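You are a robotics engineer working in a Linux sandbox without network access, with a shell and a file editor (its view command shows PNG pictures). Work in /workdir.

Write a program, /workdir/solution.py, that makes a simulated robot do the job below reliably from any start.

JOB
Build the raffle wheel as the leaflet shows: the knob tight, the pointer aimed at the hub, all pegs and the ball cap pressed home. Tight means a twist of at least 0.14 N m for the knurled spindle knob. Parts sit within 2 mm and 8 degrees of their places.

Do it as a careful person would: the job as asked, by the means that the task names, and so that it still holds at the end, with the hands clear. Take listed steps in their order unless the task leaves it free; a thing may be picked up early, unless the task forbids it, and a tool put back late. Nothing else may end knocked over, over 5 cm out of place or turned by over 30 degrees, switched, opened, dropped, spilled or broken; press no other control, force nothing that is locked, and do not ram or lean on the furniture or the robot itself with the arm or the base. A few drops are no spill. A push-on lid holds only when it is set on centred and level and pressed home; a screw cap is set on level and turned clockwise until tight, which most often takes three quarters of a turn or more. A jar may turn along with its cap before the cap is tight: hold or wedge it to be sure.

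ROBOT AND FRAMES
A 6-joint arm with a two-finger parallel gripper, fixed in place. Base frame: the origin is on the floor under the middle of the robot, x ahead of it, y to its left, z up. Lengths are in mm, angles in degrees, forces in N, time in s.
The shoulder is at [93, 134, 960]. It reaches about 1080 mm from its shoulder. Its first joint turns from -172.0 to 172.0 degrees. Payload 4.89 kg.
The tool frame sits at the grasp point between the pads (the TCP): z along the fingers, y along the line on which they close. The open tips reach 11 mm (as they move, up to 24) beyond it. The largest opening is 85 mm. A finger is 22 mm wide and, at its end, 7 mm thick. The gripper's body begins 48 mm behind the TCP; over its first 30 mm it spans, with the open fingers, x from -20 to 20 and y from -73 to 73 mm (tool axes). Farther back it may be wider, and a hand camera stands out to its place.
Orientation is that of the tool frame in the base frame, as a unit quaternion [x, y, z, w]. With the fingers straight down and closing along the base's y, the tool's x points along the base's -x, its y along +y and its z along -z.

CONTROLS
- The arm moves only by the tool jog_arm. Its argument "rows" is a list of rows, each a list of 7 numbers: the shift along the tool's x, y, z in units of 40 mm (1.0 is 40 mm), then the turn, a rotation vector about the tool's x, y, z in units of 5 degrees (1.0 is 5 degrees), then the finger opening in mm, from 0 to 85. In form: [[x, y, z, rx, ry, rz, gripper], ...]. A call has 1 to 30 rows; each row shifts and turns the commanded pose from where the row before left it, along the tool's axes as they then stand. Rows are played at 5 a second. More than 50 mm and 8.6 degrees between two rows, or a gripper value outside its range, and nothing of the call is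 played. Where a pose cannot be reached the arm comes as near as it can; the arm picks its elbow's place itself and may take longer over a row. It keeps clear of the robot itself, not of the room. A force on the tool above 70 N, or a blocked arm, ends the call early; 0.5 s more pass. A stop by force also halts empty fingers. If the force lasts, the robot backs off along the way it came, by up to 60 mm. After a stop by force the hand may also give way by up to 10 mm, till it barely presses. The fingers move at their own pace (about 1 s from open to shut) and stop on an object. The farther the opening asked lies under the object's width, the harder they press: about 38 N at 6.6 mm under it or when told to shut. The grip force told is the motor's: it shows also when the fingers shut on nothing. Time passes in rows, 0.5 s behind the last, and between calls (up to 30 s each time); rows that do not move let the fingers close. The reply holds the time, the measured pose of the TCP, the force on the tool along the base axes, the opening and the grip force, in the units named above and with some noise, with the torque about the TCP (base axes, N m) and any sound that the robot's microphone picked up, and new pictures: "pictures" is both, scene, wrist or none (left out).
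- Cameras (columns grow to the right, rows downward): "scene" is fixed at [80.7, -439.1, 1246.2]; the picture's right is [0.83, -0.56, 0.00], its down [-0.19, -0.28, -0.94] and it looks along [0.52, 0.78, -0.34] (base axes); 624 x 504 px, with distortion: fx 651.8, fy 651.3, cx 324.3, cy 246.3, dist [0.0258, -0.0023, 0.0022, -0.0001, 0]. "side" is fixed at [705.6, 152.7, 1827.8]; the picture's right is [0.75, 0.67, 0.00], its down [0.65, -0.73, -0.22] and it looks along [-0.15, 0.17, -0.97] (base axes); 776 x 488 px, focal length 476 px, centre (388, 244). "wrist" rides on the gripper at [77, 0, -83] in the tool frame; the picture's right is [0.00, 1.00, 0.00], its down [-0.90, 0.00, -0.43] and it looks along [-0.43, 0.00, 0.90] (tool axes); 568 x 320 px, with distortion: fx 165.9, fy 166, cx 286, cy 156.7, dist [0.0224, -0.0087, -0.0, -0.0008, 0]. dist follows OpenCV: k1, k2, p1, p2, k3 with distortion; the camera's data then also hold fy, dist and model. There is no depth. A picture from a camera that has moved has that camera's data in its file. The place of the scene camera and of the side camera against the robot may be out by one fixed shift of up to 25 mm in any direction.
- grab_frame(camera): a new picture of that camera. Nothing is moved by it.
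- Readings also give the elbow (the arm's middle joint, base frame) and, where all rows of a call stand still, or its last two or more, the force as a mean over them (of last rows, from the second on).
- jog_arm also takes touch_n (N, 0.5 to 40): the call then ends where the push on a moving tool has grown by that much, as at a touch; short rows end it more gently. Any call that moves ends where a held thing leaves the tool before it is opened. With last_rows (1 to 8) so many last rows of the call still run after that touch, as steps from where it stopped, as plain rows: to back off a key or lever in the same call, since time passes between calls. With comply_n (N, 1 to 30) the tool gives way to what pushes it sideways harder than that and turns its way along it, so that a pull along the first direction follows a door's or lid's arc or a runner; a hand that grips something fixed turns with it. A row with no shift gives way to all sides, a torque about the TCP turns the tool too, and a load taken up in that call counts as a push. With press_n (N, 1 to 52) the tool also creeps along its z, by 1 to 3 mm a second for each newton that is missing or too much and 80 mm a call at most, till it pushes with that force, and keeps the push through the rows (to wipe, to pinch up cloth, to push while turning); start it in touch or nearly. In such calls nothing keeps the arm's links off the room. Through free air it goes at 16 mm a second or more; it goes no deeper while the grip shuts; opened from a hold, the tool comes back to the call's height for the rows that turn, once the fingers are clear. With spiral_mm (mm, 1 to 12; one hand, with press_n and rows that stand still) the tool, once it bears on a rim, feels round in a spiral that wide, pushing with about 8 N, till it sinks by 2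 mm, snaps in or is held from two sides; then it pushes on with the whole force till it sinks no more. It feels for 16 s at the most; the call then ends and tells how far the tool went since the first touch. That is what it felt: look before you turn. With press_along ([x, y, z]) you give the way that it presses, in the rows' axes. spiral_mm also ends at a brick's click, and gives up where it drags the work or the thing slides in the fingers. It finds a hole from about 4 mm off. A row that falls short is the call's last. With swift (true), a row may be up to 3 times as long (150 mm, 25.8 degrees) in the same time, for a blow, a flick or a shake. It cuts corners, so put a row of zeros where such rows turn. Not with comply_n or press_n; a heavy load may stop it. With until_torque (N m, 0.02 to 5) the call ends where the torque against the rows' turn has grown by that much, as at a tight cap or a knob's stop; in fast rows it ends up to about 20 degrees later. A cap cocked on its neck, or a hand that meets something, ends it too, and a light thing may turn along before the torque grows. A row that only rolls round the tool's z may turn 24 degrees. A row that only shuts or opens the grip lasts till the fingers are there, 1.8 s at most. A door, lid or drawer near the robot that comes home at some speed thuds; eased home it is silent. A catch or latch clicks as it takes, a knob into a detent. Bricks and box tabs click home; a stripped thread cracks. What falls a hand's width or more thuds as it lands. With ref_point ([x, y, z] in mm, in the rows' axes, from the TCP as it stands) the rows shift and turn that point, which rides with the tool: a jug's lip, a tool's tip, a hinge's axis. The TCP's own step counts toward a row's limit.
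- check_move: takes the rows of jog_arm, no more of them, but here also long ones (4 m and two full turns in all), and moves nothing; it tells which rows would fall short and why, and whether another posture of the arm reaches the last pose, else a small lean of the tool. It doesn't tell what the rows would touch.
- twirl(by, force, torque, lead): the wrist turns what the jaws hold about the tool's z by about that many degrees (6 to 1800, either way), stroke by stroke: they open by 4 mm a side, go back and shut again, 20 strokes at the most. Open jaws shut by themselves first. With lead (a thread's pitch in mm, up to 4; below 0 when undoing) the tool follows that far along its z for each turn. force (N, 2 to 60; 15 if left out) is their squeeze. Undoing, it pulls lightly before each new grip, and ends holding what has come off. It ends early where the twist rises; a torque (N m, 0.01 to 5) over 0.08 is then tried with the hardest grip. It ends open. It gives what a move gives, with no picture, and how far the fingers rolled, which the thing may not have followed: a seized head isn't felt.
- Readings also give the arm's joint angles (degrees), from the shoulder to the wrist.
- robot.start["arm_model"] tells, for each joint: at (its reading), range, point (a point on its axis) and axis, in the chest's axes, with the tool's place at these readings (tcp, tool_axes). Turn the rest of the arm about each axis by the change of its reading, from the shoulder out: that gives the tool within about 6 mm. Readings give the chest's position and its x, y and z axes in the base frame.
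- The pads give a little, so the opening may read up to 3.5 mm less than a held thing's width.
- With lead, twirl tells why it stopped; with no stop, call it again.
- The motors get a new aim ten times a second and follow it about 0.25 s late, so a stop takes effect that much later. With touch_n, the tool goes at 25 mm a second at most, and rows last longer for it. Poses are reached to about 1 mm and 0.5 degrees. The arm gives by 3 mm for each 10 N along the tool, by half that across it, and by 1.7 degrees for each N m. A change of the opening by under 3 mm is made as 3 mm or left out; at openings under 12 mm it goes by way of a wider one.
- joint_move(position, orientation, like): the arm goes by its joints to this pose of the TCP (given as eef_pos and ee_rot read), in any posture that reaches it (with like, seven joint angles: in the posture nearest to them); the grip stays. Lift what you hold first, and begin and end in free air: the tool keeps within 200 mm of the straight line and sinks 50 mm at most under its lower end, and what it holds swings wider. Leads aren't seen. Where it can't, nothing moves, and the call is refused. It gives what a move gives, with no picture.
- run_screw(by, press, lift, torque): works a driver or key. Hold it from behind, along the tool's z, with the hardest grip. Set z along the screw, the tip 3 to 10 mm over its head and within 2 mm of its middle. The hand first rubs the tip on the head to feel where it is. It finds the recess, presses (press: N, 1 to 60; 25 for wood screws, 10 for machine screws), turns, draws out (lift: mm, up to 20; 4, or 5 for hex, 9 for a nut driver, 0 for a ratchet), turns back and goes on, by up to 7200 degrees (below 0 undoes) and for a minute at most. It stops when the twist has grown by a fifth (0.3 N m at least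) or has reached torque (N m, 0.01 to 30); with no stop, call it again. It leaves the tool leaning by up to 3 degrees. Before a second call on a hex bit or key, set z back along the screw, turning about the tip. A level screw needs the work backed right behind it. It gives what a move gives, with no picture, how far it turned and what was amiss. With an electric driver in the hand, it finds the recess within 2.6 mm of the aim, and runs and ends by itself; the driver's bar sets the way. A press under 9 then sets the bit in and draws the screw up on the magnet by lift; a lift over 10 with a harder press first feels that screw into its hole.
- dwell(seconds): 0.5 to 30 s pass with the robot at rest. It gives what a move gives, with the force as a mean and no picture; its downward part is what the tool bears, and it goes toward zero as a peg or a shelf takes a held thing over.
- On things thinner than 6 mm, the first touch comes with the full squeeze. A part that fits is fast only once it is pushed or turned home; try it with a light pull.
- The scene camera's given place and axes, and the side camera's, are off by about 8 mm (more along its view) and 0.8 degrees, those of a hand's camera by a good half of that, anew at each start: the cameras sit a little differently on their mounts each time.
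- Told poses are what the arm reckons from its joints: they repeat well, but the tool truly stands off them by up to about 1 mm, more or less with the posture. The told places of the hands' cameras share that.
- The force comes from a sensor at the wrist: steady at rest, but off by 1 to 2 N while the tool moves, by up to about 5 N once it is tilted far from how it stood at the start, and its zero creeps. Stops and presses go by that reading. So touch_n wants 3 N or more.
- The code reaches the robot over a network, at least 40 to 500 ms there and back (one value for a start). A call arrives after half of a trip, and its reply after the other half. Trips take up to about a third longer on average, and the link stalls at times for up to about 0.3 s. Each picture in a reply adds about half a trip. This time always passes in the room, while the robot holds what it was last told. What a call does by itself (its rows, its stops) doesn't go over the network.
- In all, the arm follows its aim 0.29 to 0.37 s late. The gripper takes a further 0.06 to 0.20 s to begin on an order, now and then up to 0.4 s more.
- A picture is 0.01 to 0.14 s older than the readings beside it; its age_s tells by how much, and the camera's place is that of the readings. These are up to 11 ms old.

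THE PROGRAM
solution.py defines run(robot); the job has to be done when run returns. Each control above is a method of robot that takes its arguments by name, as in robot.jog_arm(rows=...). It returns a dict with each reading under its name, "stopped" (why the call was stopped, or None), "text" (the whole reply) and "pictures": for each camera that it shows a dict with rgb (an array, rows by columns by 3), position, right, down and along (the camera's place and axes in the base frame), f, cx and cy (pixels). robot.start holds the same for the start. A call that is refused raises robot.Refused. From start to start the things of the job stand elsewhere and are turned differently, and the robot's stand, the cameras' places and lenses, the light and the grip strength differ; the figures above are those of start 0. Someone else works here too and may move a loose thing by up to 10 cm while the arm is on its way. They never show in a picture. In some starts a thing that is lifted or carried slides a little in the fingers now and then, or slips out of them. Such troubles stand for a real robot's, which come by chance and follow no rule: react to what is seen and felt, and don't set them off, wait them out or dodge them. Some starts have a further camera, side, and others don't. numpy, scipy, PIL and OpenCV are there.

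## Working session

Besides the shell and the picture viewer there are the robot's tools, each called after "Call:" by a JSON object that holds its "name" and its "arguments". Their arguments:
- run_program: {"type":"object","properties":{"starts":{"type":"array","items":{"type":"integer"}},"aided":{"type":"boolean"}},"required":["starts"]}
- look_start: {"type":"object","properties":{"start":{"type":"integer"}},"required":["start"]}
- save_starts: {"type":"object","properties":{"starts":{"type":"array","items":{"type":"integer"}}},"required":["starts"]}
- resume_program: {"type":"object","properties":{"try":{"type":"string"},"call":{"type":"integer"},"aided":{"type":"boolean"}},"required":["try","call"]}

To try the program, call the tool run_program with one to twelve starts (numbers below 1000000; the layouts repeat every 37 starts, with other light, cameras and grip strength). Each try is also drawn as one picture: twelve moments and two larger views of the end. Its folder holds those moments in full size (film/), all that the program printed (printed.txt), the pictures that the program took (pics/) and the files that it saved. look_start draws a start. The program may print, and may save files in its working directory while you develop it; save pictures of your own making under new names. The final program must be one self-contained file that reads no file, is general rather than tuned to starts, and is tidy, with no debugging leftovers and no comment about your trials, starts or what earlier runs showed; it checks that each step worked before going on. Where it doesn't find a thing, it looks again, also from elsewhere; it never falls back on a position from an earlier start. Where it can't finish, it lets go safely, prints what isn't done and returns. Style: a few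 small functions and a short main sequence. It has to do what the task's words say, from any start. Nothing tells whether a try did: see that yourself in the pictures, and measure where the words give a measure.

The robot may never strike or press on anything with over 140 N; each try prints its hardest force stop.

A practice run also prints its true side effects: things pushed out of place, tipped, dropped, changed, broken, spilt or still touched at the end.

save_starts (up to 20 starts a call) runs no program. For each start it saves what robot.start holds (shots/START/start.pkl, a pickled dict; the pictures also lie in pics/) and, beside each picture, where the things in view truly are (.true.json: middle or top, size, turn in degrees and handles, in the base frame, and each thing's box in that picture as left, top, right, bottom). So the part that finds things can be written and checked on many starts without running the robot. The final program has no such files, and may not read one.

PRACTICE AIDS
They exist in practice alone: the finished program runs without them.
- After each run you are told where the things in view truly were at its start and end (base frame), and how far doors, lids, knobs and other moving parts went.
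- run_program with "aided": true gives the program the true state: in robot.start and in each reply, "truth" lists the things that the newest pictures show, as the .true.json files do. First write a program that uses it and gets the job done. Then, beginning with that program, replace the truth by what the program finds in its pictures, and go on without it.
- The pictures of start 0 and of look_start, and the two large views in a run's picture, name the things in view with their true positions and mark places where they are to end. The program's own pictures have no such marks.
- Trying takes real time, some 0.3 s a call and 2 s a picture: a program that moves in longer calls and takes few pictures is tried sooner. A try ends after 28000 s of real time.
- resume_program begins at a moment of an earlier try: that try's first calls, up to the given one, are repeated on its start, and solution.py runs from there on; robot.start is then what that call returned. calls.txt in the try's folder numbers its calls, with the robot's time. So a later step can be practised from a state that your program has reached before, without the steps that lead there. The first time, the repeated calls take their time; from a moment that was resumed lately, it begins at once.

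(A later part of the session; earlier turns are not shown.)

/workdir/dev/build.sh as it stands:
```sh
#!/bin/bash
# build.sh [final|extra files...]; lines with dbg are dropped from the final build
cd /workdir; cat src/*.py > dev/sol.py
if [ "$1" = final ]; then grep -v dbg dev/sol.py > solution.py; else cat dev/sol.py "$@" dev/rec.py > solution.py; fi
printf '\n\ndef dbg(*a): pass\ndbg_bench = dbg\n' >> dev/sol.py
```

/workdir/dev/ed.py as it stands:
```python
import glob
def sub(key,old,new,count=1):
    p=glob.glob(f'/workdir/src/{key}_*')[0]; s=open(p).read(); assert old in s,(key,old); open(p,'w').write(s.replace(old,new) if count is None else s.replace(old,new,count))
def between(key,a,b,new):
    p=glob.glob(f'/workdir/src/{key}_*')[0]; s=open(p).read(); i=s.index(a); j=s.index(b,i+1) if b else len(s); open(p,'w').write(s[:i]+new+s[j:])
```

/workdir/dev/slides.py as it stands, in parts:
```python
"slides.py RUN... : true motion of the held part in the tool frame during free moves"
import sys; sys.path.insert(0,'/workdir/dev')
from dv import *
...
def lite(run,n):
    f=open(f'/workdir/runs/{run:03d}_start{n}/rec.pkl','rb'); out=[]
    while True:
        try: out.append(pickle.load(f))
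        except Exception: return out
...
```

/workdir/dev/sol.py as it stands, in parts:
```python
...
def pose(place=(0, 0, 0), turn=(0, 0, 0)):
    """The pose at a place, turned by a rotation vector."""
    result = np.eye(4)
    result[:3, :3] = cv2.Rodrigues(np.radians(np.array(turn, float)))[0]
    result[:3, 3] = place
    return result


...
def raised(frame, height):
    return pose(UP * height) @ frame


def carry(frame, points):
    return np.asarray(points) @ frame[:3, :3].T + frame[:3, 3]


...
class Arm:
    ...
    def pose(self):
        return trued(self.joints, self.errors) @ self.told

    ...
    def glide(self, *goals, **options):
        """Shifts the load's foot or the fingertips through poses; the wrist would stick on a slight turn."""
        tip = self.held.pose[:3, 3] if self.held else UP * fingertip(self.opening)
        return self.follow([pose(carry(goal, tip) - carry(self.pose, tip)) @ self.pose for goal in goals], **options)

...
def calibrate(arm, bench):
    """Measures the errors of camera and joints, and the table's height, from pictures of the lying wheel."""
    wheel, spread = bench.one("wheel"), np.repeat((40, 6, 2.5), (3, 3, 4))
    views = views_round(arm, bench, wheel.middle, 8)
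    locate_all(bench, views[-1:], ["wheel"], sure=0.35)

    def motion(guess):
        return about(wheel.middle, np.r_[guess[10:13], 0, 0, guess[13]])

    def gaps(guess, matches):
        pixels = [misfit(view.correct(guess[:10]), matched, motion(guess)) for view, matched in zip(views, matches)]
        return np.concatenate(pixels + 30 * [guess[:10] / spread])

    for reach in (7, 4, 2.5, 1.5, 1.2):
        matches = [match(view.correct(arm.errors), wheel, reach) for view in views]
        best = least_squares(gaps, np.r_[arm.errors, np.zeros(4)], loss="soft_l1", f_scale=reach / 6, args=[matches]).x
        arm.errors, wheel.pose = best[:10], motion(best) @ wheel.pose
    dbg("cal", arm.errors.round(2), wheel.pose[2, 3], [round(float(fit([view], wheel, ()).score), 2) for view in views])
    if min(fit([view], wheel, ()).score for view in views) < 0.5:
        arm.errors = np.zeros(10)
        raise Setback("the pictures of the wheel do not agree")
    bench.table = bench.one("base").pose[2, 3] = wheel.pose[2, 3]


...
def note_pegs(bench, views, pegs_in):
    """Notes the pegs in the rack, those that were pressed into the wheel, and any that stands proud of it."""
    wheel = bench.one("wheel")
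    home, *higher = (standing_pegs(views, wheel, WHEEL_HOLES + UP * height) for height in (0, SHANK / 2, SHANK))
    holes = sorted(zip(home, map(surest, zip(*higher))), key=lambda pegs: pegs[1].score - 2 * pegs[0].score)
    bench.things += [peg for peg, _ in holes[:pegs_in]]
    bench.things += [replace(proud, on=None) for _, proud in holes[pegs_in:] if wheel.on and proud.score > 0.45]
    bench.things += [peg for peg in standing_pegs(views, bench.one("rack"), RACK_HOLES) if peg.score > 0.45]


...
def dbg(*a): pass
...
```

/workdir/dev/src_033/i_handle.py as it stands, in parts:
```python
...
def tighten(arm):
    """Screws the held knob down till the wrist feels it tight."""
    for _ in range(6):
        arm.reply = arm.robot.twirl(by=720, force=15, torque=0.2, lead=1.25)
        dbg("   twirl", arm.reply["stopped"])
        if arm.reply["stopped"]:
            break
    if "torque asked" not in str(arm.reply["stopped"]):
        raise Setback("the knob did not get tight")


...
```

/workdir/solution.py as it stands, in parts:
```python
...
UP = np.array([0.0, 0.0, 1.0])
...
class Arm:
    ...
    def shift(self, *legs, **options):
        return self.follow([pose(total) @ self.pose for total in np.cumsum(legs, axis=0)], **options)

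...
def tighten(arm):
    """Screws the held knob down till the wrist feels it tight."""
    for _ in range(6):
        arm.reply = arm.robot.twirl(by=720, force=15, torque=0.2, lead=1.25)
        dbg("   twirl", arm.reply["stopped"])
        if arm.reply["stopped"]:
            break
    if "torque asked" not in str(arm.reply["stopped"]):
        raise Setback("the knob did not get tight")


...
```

```bash
cd /workdir && cat > /tmp/k.py <<'E'
import sys; sys.path.insert(0,'/workdir/dev')
from slides import *
for run,n in ((33,301),(33,316),(33,317),(33,313)):
    L=lite(run,n); print('==',n)
    for i,e in enumerate(L):
        if e[0]=='twirl' or (i+1<len(L) and L[i+1][0]=='twirl'):
            r=e[2]; T=pose(r['eef_pos'],Rotation.from_quat(r['ee_rot']).as_rotvec(degrees=True))
            k=[(t['centre'],t['yaw'],t['tilt']) for t in r.get('truth') or [] if 'knob' in t['name']]
            print(i,e[0],T[:3,3],'tip',carry(T,(0,0,20)),'z',T[:3,2],r['width'],r['force'],k,(r['text'][:200].replace('\n',' ') if e[0]=='twirl' and r['stopped'] else ''))
    print('end',[(t['centre'],t['yaw']) for e in L[-40:] for t in e[2].get('truth') or [] if 'knob' in t['name']][-1])
L=lite(33,304)
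for i in range(107,113): r=L[i][2]; print(i,r['eef_pos'],r['force'],r['width'],r['stopped'])
E
python /tmp/k.py; sed -n 1,110p src/h_plan.py
```

```text
== 301
330 jog_arm [ 625.5 -474.3  858.1] tip [ 626.28 -475.11  838.13] z [ 0.04 -0.04 -1.  ] 28.8 [-0.3, 1.8, -5.0] [([625.0, -475.0, 836.0], 179.0, 0)] 
331 twirl [ 625.  -474.3  860.4] tip [ 626.24 -474.95  840.45] z [ 0.06 -0.03 -1.  ] 44.5 [0.1, 0.0, -0.8] [([625.0, -475.0, 834.0], 180.0, 0)] 
332 twirl [ 624.9 -474.4  858.5] tip [ 626.23 -474.75  838.55] z [ 0.07 -0.02 -1.  ] 44.5 [0.5, -0.2, -1.0] [([625.0, -475.0, 832.0], 180.0, 0)] 
333 twirl [ 624.4 -474.4  856.6] tip [ 626.04 -474.61  836.67] z [ 0.08 -0.01 -1.  ] 44.5 [0.0, -0.3, -1.5] [([625.0, -475.0, 829.0], 180.0, 0)] 
334 twirl [ 621.2 -474.8  863. ] tip [ 622.75 -474.88  843.06] z [ 0.08 -0.   -1.  ] 0.0 [0.8, -0.1, -1.3] [([625.0, -475.0, 829.0], 159.0, 0)] time_s: 833.7 eef_pos: [621.2, -474.8, 863.0] ee_rot: [0.53, 0.847, 0.019, 0.034] force: [0.8, -0.1, -1.3] mean force: [0.0, -0.47, -0.55] ft_torque: [0.02, 0.11, -0.01] width: 0.0 gripper_force: 21.8
393 jog_arm [ 626.1 -475.3  848.1] tip [ 626.26 -475.33  828.1 ] z [ 0.01 -0.   -1.  ] 30.1 [1.4, 0.9, -0.3] [([625.0, -475.0, 829.0], 159.0, 0)] 
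394 twirl [ 626.1 -474.7  847.3] tip [ 626.25 -474.64  827.3 ] z [ 0.01  0.   -1.  ] 45.6 [-0.1, 0.3, -0.7] [([625.0, -475.0, 829.0], 26.0, 0)] time_s: 962.4 eef_pos: [626.1, -474.7, 847.3] ee_rot: [0.934, 0.357, 0.004, 0.0] force: [-0.1, 0.3, -0.7] mean force: [0.17, 0.34, -0.83] ft_torque: [-0.04, 0.0, -0.01] width: 45.6 gripper_force: 0.0 
end ([625.0, -475.0, 829.0], 26.0)
== 316
154 jog_arm [343.3 432.1 855.1] tip [343.25 432.12 835.1 ] z [-0.  0. -1.] 29.3 [-0.5, 1.2, -4.9] [([343.0, 431.0, 836.0], 88.0, 0)] 
155 twirl [341.9 432.1 858.4] tip [341.63 432.25 838.4 ] z [-0.01  0.01 -1.  ] 43.9 [0.0, 0.5, 0.3] [([343.0, 432.0, 834.0], 73.0, 0)] 
156 twirl [342.8 431.4 858.1] tip [342.59 431.49 838.1 ] z [-0.01  0.   -1.  ] 45.6 [0.0, 1.0, 0.8] [([343.0, 432.0, 832.0], 74.0, 0)] 
157 twirl [342.9 431.  863.6] tip [342.74 431.01 843.6 ] z [-0.01  0.   -1.  ] 0.0 [0.0, 0.5, 0.4] [([343.0, 432.0, 830.0], 152.0, 0)] time_s: 407.6 eef_pos: [342.9, 431.0, 863.6] ee_rot: [0.085, 0.996, 0.0, -0.004] force: [0.0, 0.5, 0.4] mean force: [-0.25, 0.19, 1.74] ft_torque: [-0.05, 0.0, 0.0] width: 0.0 gripper_force: 18.2 join
204 jog_arm [343.4 431.7 847.5] tip [343.4 431.7 827.5] z [-0. -0. -1.] 29.5 [-0.2, 1.0, 0.5] [([343.0, 432.0, 830.0], 152.0, 0)] 
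205 twirl [342.1 431.4 846.8] tip [342.1 431.4 826.8] z [ 0.  0. -1.] 44.9 [-0.1, 1.0, -0.2] [([343.0, 432.0, 829.0], -76.0, 0)] time_s: 514.7 eef_pos: [342.1, 431.4, 846.8] ee_rot: [-0.218, 0.976, 0.0, 0.0] force: [-0.1, 1.0, -0.2] mean force: [-0.13, 1.0, -0.07] ft_torque: [-0.12, -0.02, -0.01] width: 44.9 gripper_force: 0.1 
end ([343.0, 432.0, 829.0], -76.0)
== 317
288 jog_arm [848.2  45.1 857.6] tip [848.1   45.15 837.6 ] z [-0.  0. -1.] 29.7 [0.4, -0.1, 0.4] [([847.0, 44.0, 836.0], 143.0, 0)] 
289 twirl [846.6  44.1 855.7] tip [846.68  43.96 835.7 ] z [ 0.   -0.01 -1.  ] 44.7 [0.4, 0.2, 0.0] [([847.0, 44.0, 834.0], 141.0, 0)] 
290 twirl [846.6  44.3 853.3] tip [846.74  44.26 833.3 ] z [ 0.01 -0.   -1.  ] 44.4 [0.7, 0.5, 0.0] [([847.0, 44.0, 831.0], 138.0, 0)] 
291 twirl [846.8  44.2 852. ] tip [846.95  44.13 832.  ] z [ 0.01 -0.   -1.  ] 44.7 [0.0, 0.3, -0.2] [([847.0, 44.0, 829.0], 145.0, 0)] time_s: 711.8 eef_pos: [846.8, 44.2, 852.0] ee_rot: [0.639, 0.769, 0.001, 0.004] force: [0.0, 0.3, -0.2] mean force: [-0.09, 0.18, -0.04] ft_torque: [-0.03, 0.01, 0.04] width: 44.7 gripper_force: 0.1 
end ([847.0, 44.0, 829.0], 145.0)
== 313
205 jog_arm [547.3 198.6 856.5] tip [547.48 198.72 836.5 ] z [ 0.01  0.01 -1.  ] 29.1 [-0.6, 1.0, -0.5] [([547.0, 198.0, 836.0], 159.0, 0)] 
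206 twirl [547.2 198.3 854.9] tip [547.24 198.68 834.9 ] z [ 0.    0.02 -1.  ] 44.5 [0.3, 0.1, -1.1] [([547.0, 198.0, 834.0], 161.0, 0)] 
207 twirl [547.  197.9 854.2] tip [547.02 198.36 834.21] z [ 0.    0.02 -1.  ] 44.5 [-0.2, 0.6, -0.5] [([547.0, 198.0, 831.0], 161.0, 0)] 
208 twirl [546.9 198.2 852.9] tip [547.01 198.54 832.9 ] z [ 0.01  0.02 -1.  ] 44.5 [-0.5, 0.5, -1.6] [([547.0, 198.0, 829.0], 166.0, 0)] time_s: 547.9 eef_pos: [546.9, 198.2, 852.9] ee_rot: [0.697, 0.717, 0.008, -0.004] force: [-0.5, 0.5, -1.6] mean force: [-0.5, 0.68, -1.67] ft_torque: [-0.07, -0.09, -0.05] width: 44.5 gripper_force: 
end ([547.0, 198.0, 829.0], 166.0)
107 [801.8, 397.5, 779.6] [-0.3, -0.4, 0.3] 43.9 None
108 [801.7, 397.4, 772.0] [-0.4, -0.8, 0.7] 43.9 stopped in row 10: the force on the tool changed by as much as was asked; the commanded pose now lies on the row's line, as far along as the tool got
109 [801.9, 397.4, 773.4] [0.0, -0.5, 2.8] 32.0 None
110 [801.7, 397.4, 788.3] [0.2, -0.1, 0.2] 0.0 stopped in row 4: the held thing left the tool; the commanded pose is now the measured one
111 [801.7, 397.4, 788.3] [0.4, 0.1, 0.2] 43.6 None
112 [801.7, 397.3, 825.9] [0.0, -0.3, -0.3] 43.6 None
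# ---------------------------------------------------------------- choosing a grip

SLACKS = (12, 8, 5)  # by how much the open fingers are wider than the part, as far as there is room
LEANS = (-55, -45, -30, -15, 0, 15, 30, 45, 55)
CHANCE = np.random.default_rng(0)  # so that a second attempt differs from the first


@dataclass
class Hold:
    penalty: float
    along: float  # the point on the part's axis
    room: float  # how far below that point the fingers reach
    width: float
    yaws: np.ndarray
    leans: tuple = LEANS
    inset: float = None  # of that point from the pads' edge, if not as far as from their tip


@dataclass
class Plan:
    cost: float = np.inf
    grip: np.ndarray = None  # the tool's pose in the part's frame
    width: float = 0.0
    goal: np.ndarray = None  # where the part is taken


def cheapest(plans):
    return min(plans, key=lambda plan: plan.cost, default=Plan())


def symmetry(kind):
    """The turns about its axis that leave a part as good as it was."""
    return [level(yaw=yaw) for yaw in range(0, 360, SYMMETRY.get(kind, 15))]


def holds(part):
    """Ways to hold a part. Where there is no room beside a lying one, it is pinched end to end."""
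    along, room, width, _ = GRIPS[part.kind]
    if not part.lying:
        yaws = heading(part.pose[:, 0]) + np.arange(0, 360, {"pointer": 180, "pillar": 90}.get(part.kind, 15))
        return [Hold(0, along, room, width, yaws)]
    yaws, radius = heading(part.pose[:, 2]) + np.array([0, 180]), width / 2 - 1.2
    room, length = min(room, radius), SOLIDS[part.kind][-1][:, 2].max()
    across = [Hold(100 * (1 - share), share * along, room, width, yaws) for share in (1, 0.75, 0.45)]
    endwise = Hold(80, length / 2, room, length, yaws + 90)
    askew = replace(endwise, penalty=130, yaws=np.r_[yaws + 80, yaws + 100])
    by_the_edge = [replace(hold, penalty=hold.penalty + 30, leans=(-15, -4, 4, 15), inset=4.5)
                   for hold in (across[0], endwise)]
    by_the_tips = Hold(200, along, radius, width, yaws, (-45, 45), np.sqrt(2) * radius - 3.5)
    return [*across, endwise, *by_the_edge, askew, by_the_tips]


def grasps(part, hold, lean):
    """Tool poses that hold a part in the lowest corner of the pads."""
    sin, cos = abs(np.sin(np.radians(lean))), np.cos(np.radians(lean))
    inset = hold.inset or min(PAD, hold.room / (2 * sin + 1e-9))
    in_pad = np.array([np.sign(lean) * (PAD - inset), 0, fingertip(hold.width) - (hold.room - inset * sin) / cos])
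    return np.array([hand_pose(carry(part.pose, UP * hold.along), yaw, lean) @ pose(-in_pad) for yaw in hold.yaws])


def awkwardness(relief, kind, width, tools):
    """Besides being cramped, a tool pose is awkward when it leans otherwise than suits the kind of part."""
    cost, joints = relief.cost(tools, width + min(SLACKS), 70)
    cost += 70 * np.abs(tools[:, 2, 0] + np.sin(np.radians(GRIPS[kind][3]))) + CHANCE.uniform(0, 6, len(tools))
    cost -= 120 * (kind in PINS) * tools[:, 2, 0].clip(max=0)  # a lowered camera sees the pins badly
    return cost, np.nan_to_num(joints)


def out_of_sight(relief, part, tools):
    """Whether something hides a part from the camera on the way down to each of the tool poses."""
    sights = tools[:, :3] @ np.r_[CAMERA, 1] + UP * 50 - part.middle
    return relief.depth(part.middle + sights[:, None] * np.linspace(0.05, 0.6, 25)[:, None], 0) > 0


def best_grip(arm, relief, part, goals, upright=False):
    """The easiest way to take a part to any of the goals."""
    best = Plan()
    for hold, lean in ((hold, lean) for hold in holds(part) for lean in ([0] if upright else hold.leans)):
        if hold.penalty > best.cost:
            continue
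        tools = grasps(part, hold, lean)
        costs, joints = awkwardness(relief, part.kind, hold.width, tools)
        costs += hold.penalty + 120 * out_of_sight(relief, part, tools) + 0.1 * np.abs(joints - arm.joints).max(1)
        for pick in np.argsort(costs)[:2]:
            grip = inv(part.pose) @ tools[pick]
            ends = goals @ grip
            usable = (ends[:, 2, 2] < -0.45) & (np.abs(ends[:, 2, 1]) < 0.1)
            if costs[pick] < best.cost and usable.any():
                totals, end_joints = awkwardness(relief, part.kind, hold.width, ends[usable])
                totals = 1.5 * totals + costs[pick] + 0.1 * np.abs(end_joints - joints[pick]).max(1)
                best = cheapest([best, Plan(totals.min(), grip, hold.width, goals[usable][totals.argmin()])])
    return best


def widest_opening(relief, tool, width):
    """The opening that leaves as much room outside the fingers as between them and the part."""
    free = [slack for slack in SLACKS[:-1] if relief.depth(carry(tool, hand_points(width + slack)), slack // 2) < 0]
    return width + max(free, default=SLACKS[-1])


def homes(bench, kind):
    """What a kind is fitted to, and the poses on that in which it is home."""
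    if kind != "peg":
        return bench.one("base"), pose(SEATS[kind]) @ symmetry(kind)
    wheel = bench.one("wheel")
    seats = [pose(hole - SHANK * UP) for hole in WHEEL_HOLES]
    pegs = [peg for peg in bench.all(kind) if peg.on is wheel]
    empty = [seat for seat in seats if all(apart(peg.pose, wheel.pose @ seat) > 20 for peg in pegs)]
    return wheel, np.vstack([seat @ symmetry(kind) for seat in empty])
```

```bash
cd /workdir && python - <<'E'
import sys; sys.path.insert(0,'dev')
from ed import *
sub('g','np.repeat((40, 6, 2.5), (3, 3, 4))','np.repeat((40, 6, 0.3), (3, 3, 4))')
sub('g','RACK_HOLES) if peg.score > 0.45]','RACK_HOLES) if peg.score > 0.33]')
sub('i','''    for _ in range(6):
        arm.reply = arm.robot.twirl(by=720, force=15, torque=0.2, lead=1.25)
        dbg("   twirl", arm.reply["stopped"])
        if arm.reply["stopped"]:
            break
''','''    start, pitch, thread = arm.pose, 1.25, 7
    for turns in range(2, 14, 2):
        arm.reply = arm.robot.twirl(by=720, force=15, torque=0.2, lead=pitch)
        dbg("   twirl", arm.reply["stopped"], (arm.pose - start)[:3, 3])
        if arm.reply["stopped"]:
            break
        arm.opening = arm.reply["width"]
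        arm.glide(raised(start, -min(pitch * turns, thread)), stride=2, touch_n=5)  # the hand creeps as it regrips
''')
E
sed -n '/^def let_go/,/^def put_down/p' src/i_handle.py; sed -n 110,161p src/h_plan.py; cat src/f_bench.py; grep -n "GRIPS" -A8 src/b_kit.py | head -20
```

```text
def let_go(arm, bench, placed=None):
    """Opens and rises; placed is the part as it now rests."""
    arm.fingers(max(widest_opening(bench.relief(), arm.pose, arm.held_width), arm.opening))
    arm.held = None
    bench.things += [placed] if placed else []
    arm.shift(UP * 8, UP * 30, stride=12)


def put_down(arm, bench, rest):


def best_delivery(arm, relief, part, goals):
    """The easiest way straight home; only a peg is taken there from lying, and the knob is held for turning."""
    if part.kind != "peg" and not part.upright:
        return Plan()
    return best_grip(arm, relief, part, goals, part.kind == "knob")


def best_stopover(arm, bench, part, goals):
    """The easiest way to lay a part, where something lay before, so that it can be taken on from there.

    A toppled part is stood up; one that is upside down is first laid on its side.
    """
    relief, best = bench.relief(without=part), Plan()
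    upside_down = part.pose[2, 2] < -0.7
    for place, yaw in product([part.middle, *bench.vacated], range(0, 360, 45)):
        rest = at_rest(part.kind, np.r_[place[:2], bench.table], yaw, 90 if upside_down or part.kind == "peg" else 0)
        if relief.depth(np.vstack(rest.solids), 12) < 1:
            onward = 0 if upside_down else best_delivery(arm, relief, rest, goals).cost
            if onward < best.cost:
                plan = best_grip(arm, relief, part, rest.pose @ symmetry(part.kind))
                best = cheapest([best, replace(plan, cost=plan.cost + onward)])
    return best


def strokes(part):
    """Strokes of the shut fingertips against a part, each with where it takes the part and with a penalty."""
    points, axis = np.vstack(part.solids), part.pose[:3, 2] * part.lying
    runs = [(course, 45) for course in range(0, 360, 15)] + [(course, 100) for course in (-5, 0, 5, 175, 180, 185)]
    for (course, run), aside, turn, lean in product(runs, (0, -5, 5, -9, 9), range(0, 360, 90), (0, -30)):
        way, across = level(yaw=heading(axis) + course)[:3, :2].T
        behind = part.middle + aside * across - way * (((part.middle - points) @ way).max() + PAD + 5)
        tool = hand_pose(behind, heading(way) + turn, lean) @ pose((PAD / 2 * bool(lean), 0, -fingertip(0)))
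        tool = raised(tool, part.foot + 2.5 - carry(tool, hand_points(0))[:, 2].min())
        end = part.middle + (run - 7) * unit(way - 0.8 * axis * (axis @ way))  # it rolls more easily than it slides
        yield [pose(way * done) @ tool for done in np.linspace(0, run, run // 11)], end, run + 3 * abs(aside) - 6 * lean


def best_nudge(bench, part):
    """The stroke that pushes a part to where it has most room, away from the table's edge and unlike earlier ones."""
    def cost(stroke, end, penalty):
        crowding = (relief.height(end + surroundings, 6) > part.foot + 3).mean()
        penalty += 250 * bench.tries_at(stroke[0][:3, 3]) + CHANCE.uniform(0, 20)
        return relief.cost(stroke, 0, 50)[0].max() + 800 * crowding + penalty

    relief, ground = bench.relief(without=part), bench.ground(0)
    surroundings = np.vstack([circle(1, 0) * radius for radius in (0, 15, 30, 60)])
    choices = [(cost(stroke, end, penalty), stroke) for stroke, end, penalty in strokes(part) if ground.height(end, 0)]
    return min([(np.inf, None)] + choices, key=lambda choice: choice[0])[1]


# ---------------------------------------------------------------- keeping clear

CELL, MAP_REACH = 2, 1300
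MAST = block(150, 170, 0, 2000, -300)  # the robot's own body, behind the arm


class Bench:
    """What is known of the table and of the things on it."""

    def __init__(self):
        self.table = 750.0  # a table's usual height, until it is measured
        self.leaflet = [block(MAP_REACH, MAP_REACH, 0, self.table + LEAFLET_TOP)]  # anywhere, until it is found
        self.things = []
        self.vacated = []  # places on the table where parts lay
        self.tried = []  # places at which a push or a doubtful grip has been tried

    def all(self, kind):
        return [thing for thing in self.things if thing.kind == kind]

    def one(self, kind):
        return self.all(kind)[0]

    def loose(self, kind):
        return [part for part in self.all(kind) if not part.built_in]

    def tries_at(self, place):
        return sum(norm(place - earlier) < 12 for earlier in self.tried)

    def missing(self, kind):
        return max(ORDER.count(kind) - len(self.all(kind)), 0)

    def steps_left(self):
        built = [thing.kind for thing in self.things if thing.built_in]
        return [kind for number, kind in enumerate(ORDER) if ORDER[:number].count(kind) >= built.count(kind)]

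    def move(self, thing, motion):
        thing.pose = motion @ thing.pose
        for rider in self.things:
            if rider.on is thing:
                self.move(rider, motion)

    def relief(self, without=None, wary=False):
        """A wary relief allows for things having been shifted since they were seen."""
        solids = [solid for thing in self.things if thing is not without for solid in thing.solids]
        solids += [carry(base.pose, block(180, 105, 0, 82, 75)) for base in self.all("base") if wary]
        return Relief(self.table + 40 * wary, [MAST] + self.leaflet + solids)

    def ground(self, beyond):
        """A relief in which the table ends that far beyond the places where things have been seen."""
        solids = [solid for thing in self.things for solid in thing.solids]
        places = np.vstack(solids + self.vacated + sorted(self.leaflet[0][:4], key=norm)[:2])
        top = np.vstack([beyond * circle(1, 0) + (x, y, self.table) for x, y, _ in places])
        return Relief(0, [top, MAST] + self.leaflet + solids)


class Relief:
    """Height maps of the table top, in which everything is widened by a margin."""

    def __init__(self, table, solids):
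        heights = np.full((2 * MAP_REACH // CELL,) * 2, table, np.float32)
        for solid in sorted(solids, key=lambda solid: solid[:, 2].max()):
            cv2.fillConvexPoly(heights, cv2.convexHull(self.cells(solid)), max(solid[:, 2].max(), table))
        self.maps = {margin: cv2.dilate(heights, cv2.getStructuringElement(cv2.MORPH_ELLIPSE, (margin + 1,) * 2))
                     for margin in (0, 2, 4, 6, 12)}
        self.maps[50] = cv2.dilate(heights, np.ones((51, 51)))

    @staticmethod
    def cells(points):
        return ((points[..., :2] + MAP_REACH) / CELL + 0.5).clip(0, 2 * MAP_REACH // CELL - 1).astype(np.int32)

    def height(self, points, margin):
        cells = self.cells(points)
        return self.maps[margin][cells[..., 1], cells[..., 0]]

    def depth(self, points, margin):
        """How deep the lowest of the points lies in anything."""
        return (self.height(points, margin) - points[..., 2]).max(-1)

    def check(self, tools, hand, margins):
        """For tool poses: the joint angles, and for each margin how deep hand or arm would be in anything."""
        tools = np.array(tools)
        joints, links = postures(tools)
        points = hand @ tools[:, :3, :3].transpose(0, 2, 1) + tools[:, None, :3, 3]
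        return joints, np.maximum([self.depth(points, margin) for margin in margins], self.depth(links - 72 * UP, 50))

    def cost(self, tools, opening, headroom=0, held=None):
        """How cramped each tool pose is; infinite where it collides or, with that much headroom, is out of reach."""
        joints, depths = self.check(tools, hand_points(opening, held), (0, 2, 6, 12))
        above = postures(raised(np.array(tools), headroom))[0]
        stretched, folded = 30 - np.minimum(joints, above)[:, 2], np.maximum(joints, above)[:, 2] - 140
        twisted = np.abs(joints[:, 5]) - 160
        cost = [100, 60, 15] @ (depths[1:] > 0) + 2 * np.maximum(stretched, folded).clip(0) + 12 * twisted.clip(0)
        return np.where((depths[0] < 0) & (folded < 14), cost, np.inf), joints


@cache
def box_surface(box):
    grid = np.array(list(product(*(np.linspace(low, high, int((high - low) / 12) + 2) for low, high in box))))
    return grid[(grid[:, :, None] == np.array(box)).any((1, 2))]


def hand_points(opening, held=None):
    """Points over the surface of the hand and of what it holds, in the tool frame."""
    return np.vstack([box_surface(box) for box in hand_boxes(opening)] + (held.solids if held else []))


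def arcs(start, goal):
    """Ways between two tool poses: turning either way round, and drawing in or straightening up on the way."""
    yaws = [heading(tool[:3, 1]) - 90 for tool in (start, goal)]
    leans = [turn_between(hand_pose(UP, yaw, 0), tool) for yaw, tool in zip(yaws, (start, goal))]
    inward = unit((SHOULDER - (start + goal)[:3, 3] / 2) * (1, 1, 0))
    short = wrap(yaws[1] - yaws[0])
    for draw, straighten, turn in product((0, 100, -100, 220, -220), (0, 1), (short, short - np.copysign(360, short))):
        swing = np.hypot(turn, norm(leans[1] - leans[0]) + straighten * 3 * max(map(norm, leans)))
        rows = int(max(np.hypot(norm((goal - start)[:3, 3]), 3.2 * draw) / 41, swing / 8.2)) + 1
        yield [hand_pose(((1 - t) * start + t * goal)[:3, 3] + inward * draw * np.sin(np.pi * t), yaws[0] + t * turn, 0)
               @ pose(turn=((1 - t) * leans[0] + t * leans[1]) * (1 - straighten * np.sin(np.pi * t)))
               for t in np.linspace(0, 1, 2 * rows + 1)]


def best_route(arm, bench, goal):
    """The shortest path over everything to a pose or above it; empty if there is none."""
    relief, best, least = bench.relief(wary=apart(arm.pose, goal) > 60), [], np.inf
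    hand = hand_points(max(arm.opening, arm.reply["width"]), arm.held)
    for path in map(np.array, sorted(arcs(arm.pose, goal), key=len)):
        if len(path) > least:
            break
        needed = path[:, 2, 3] + relief.check(path, hand, (12,))[1][0] + 12
        ramps = needed - 8 * np.maximum(np.abs(np.subtract.outer(*[range(len(path))] * 2)) - 3, 0)
        path[:, 2, 3] = np.maximum(path[:, 2, 3], ramps.max(1))
        joints = postures(path)[0][1:]
        joints = joints[np.isfinite(joints[:9, 0]).argmax():]  # the arm may begin just outside its usual range
        cost = len(path) + max(needed.max() - bench.table - 160, 0) / 4
        if cost < least and np.abs(np.diff(joints, axis=0, prepend=[arm.joints])).max() < 45:
            best, least = [path[0]] * (2 if path[0, 2, 3] > arm.pose[2, 3] + 4 else 0) + list(path[2::2]), cost
    return best


def travel(arm, bench, goal, settle=0, guarded=False):
    """Goes to a pose and comes down on it, at least by settle; if guarded, a touch ends the descent."""
    over = best_route(arm, bench, raised(goal, settle))
    if not over:  # by way of an easy posture, high up
        swing, *_, roll = np.nanmean([arm.joints, postures(goal[None])[0][0]], 0)
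        arm.follow(best_route(arm, bench, forward((swing, 20, 80, 100, 90, roll))))
        over = best_route(arm, bench, raised(goal, settle))
    if not over:
        raise NoWay("there is no free way for the arm")
    fall = over[-1][2, 3] - goal[2, 3]
    down = [raised(goal, height) for height in (fall, fall / 2, min(fall / 4, 3), 0) if fall > 2]
    if not (arm.follow(over) and arm.follow(down[1:], 5, touch_n=10) if guarded else arm.follow(over + down)):
        raise Setback(arm.reply["stopped"] or "the arm fell short")


def viewpoints(arm, bench, point, distance):
    """Tool poses that show a point just past the fingers, the steepest and nearest views first."""
    eye = CAMERA + distance * unit(np.array([-0.26, 0, 1]))
    choices = list(product(range(0, 360, 15), (10, -5, -17, -30, -42, -55)))
    tools = [hand_pose(point, yaw, lean) @ pose(-eye) for yaw, lean in choices]
    cost, joints = bench.relief(wary=True).cost(raised(np.array(tools), -10), arm.opening, 50)
    cost += [abs(lean + 17) for _, lean in choices] + 0.2 * np.nan_to_num(np.abs(joints - arm.joints).max(1))
    return [tools[i] for i in np.argsort(cost) if cost[i] < np.inf]


def look_at(arm, bench, point):
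    """A picture of a point, from farther off or less steeply where the arm cannot do better."""
    for inward, distance in ((0, 230), (0, 300), (100, 230), (200, 300)):
        for tool in viewpoints(arm, bench, point + inward * unit((SHOULDER - point) * (1, 1, 0)), distance)[:1]:
            with suppress(NoWay):
                travel(arm, bench, tool)
                return arm.look()
    return arm.look()


17:GRIPS = {  # how high on its axis a part is held, how far below that the fingers reach, its width, and the best lean
18-    "collar": (7, 6, 32, 0), "wheel": (24, 10, 40, 0), "washer": (4, 3, 30, 0), "knob": (11.5, 7, 30, 0),
19-    "peg": (28, 14, 12, -35), "pillar": (21, 12, 26, -5), "pointer": (7, 6, 26, 0), "cap": (14, 8, 18, -20),
20-}
21-
22-SOLIDS = {  # convex pieces
23-    "base": [block(155, 125, 0, BASE_TOP, 25), lathe((5, 20), (5, 67)), lathe((4, 67), (4, 79), (3, 80)),
24-             block(4.8, 4.8, 20, 60, POST_X), lathe((3.6, 60), (3.6, 68)) + (POST_X, 0, 0)],
25-    "rack": [block(88, 65, 0, 15)],
```

```bash
cd /workdir && python - <<'E'
import sys; sys.path.insert(0,'dev')
from ed import *
sub('i','''arm.glide(raised(start, -min(pitch * turns, thread)), stride=2, touch_n=5)  # the hand creeps as it regrips''','''arm.shift((start - arm.pose)[:3, 3] - UP * min(pitch * turns, thread), stride=2, touch_n=5)''')
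sub('i','''"""Screws the held knob down till the wrist feels it tight."""''','''"""Screws the held knob down till the wrist feels it tight; the hand, which creeps as it regrips, is set back."""''')
E
dev/build.sh && python -c "import ast;ast.parse(open('solution.py').read())" && cp -r src dev/src_034
```

```text
(no output)
```

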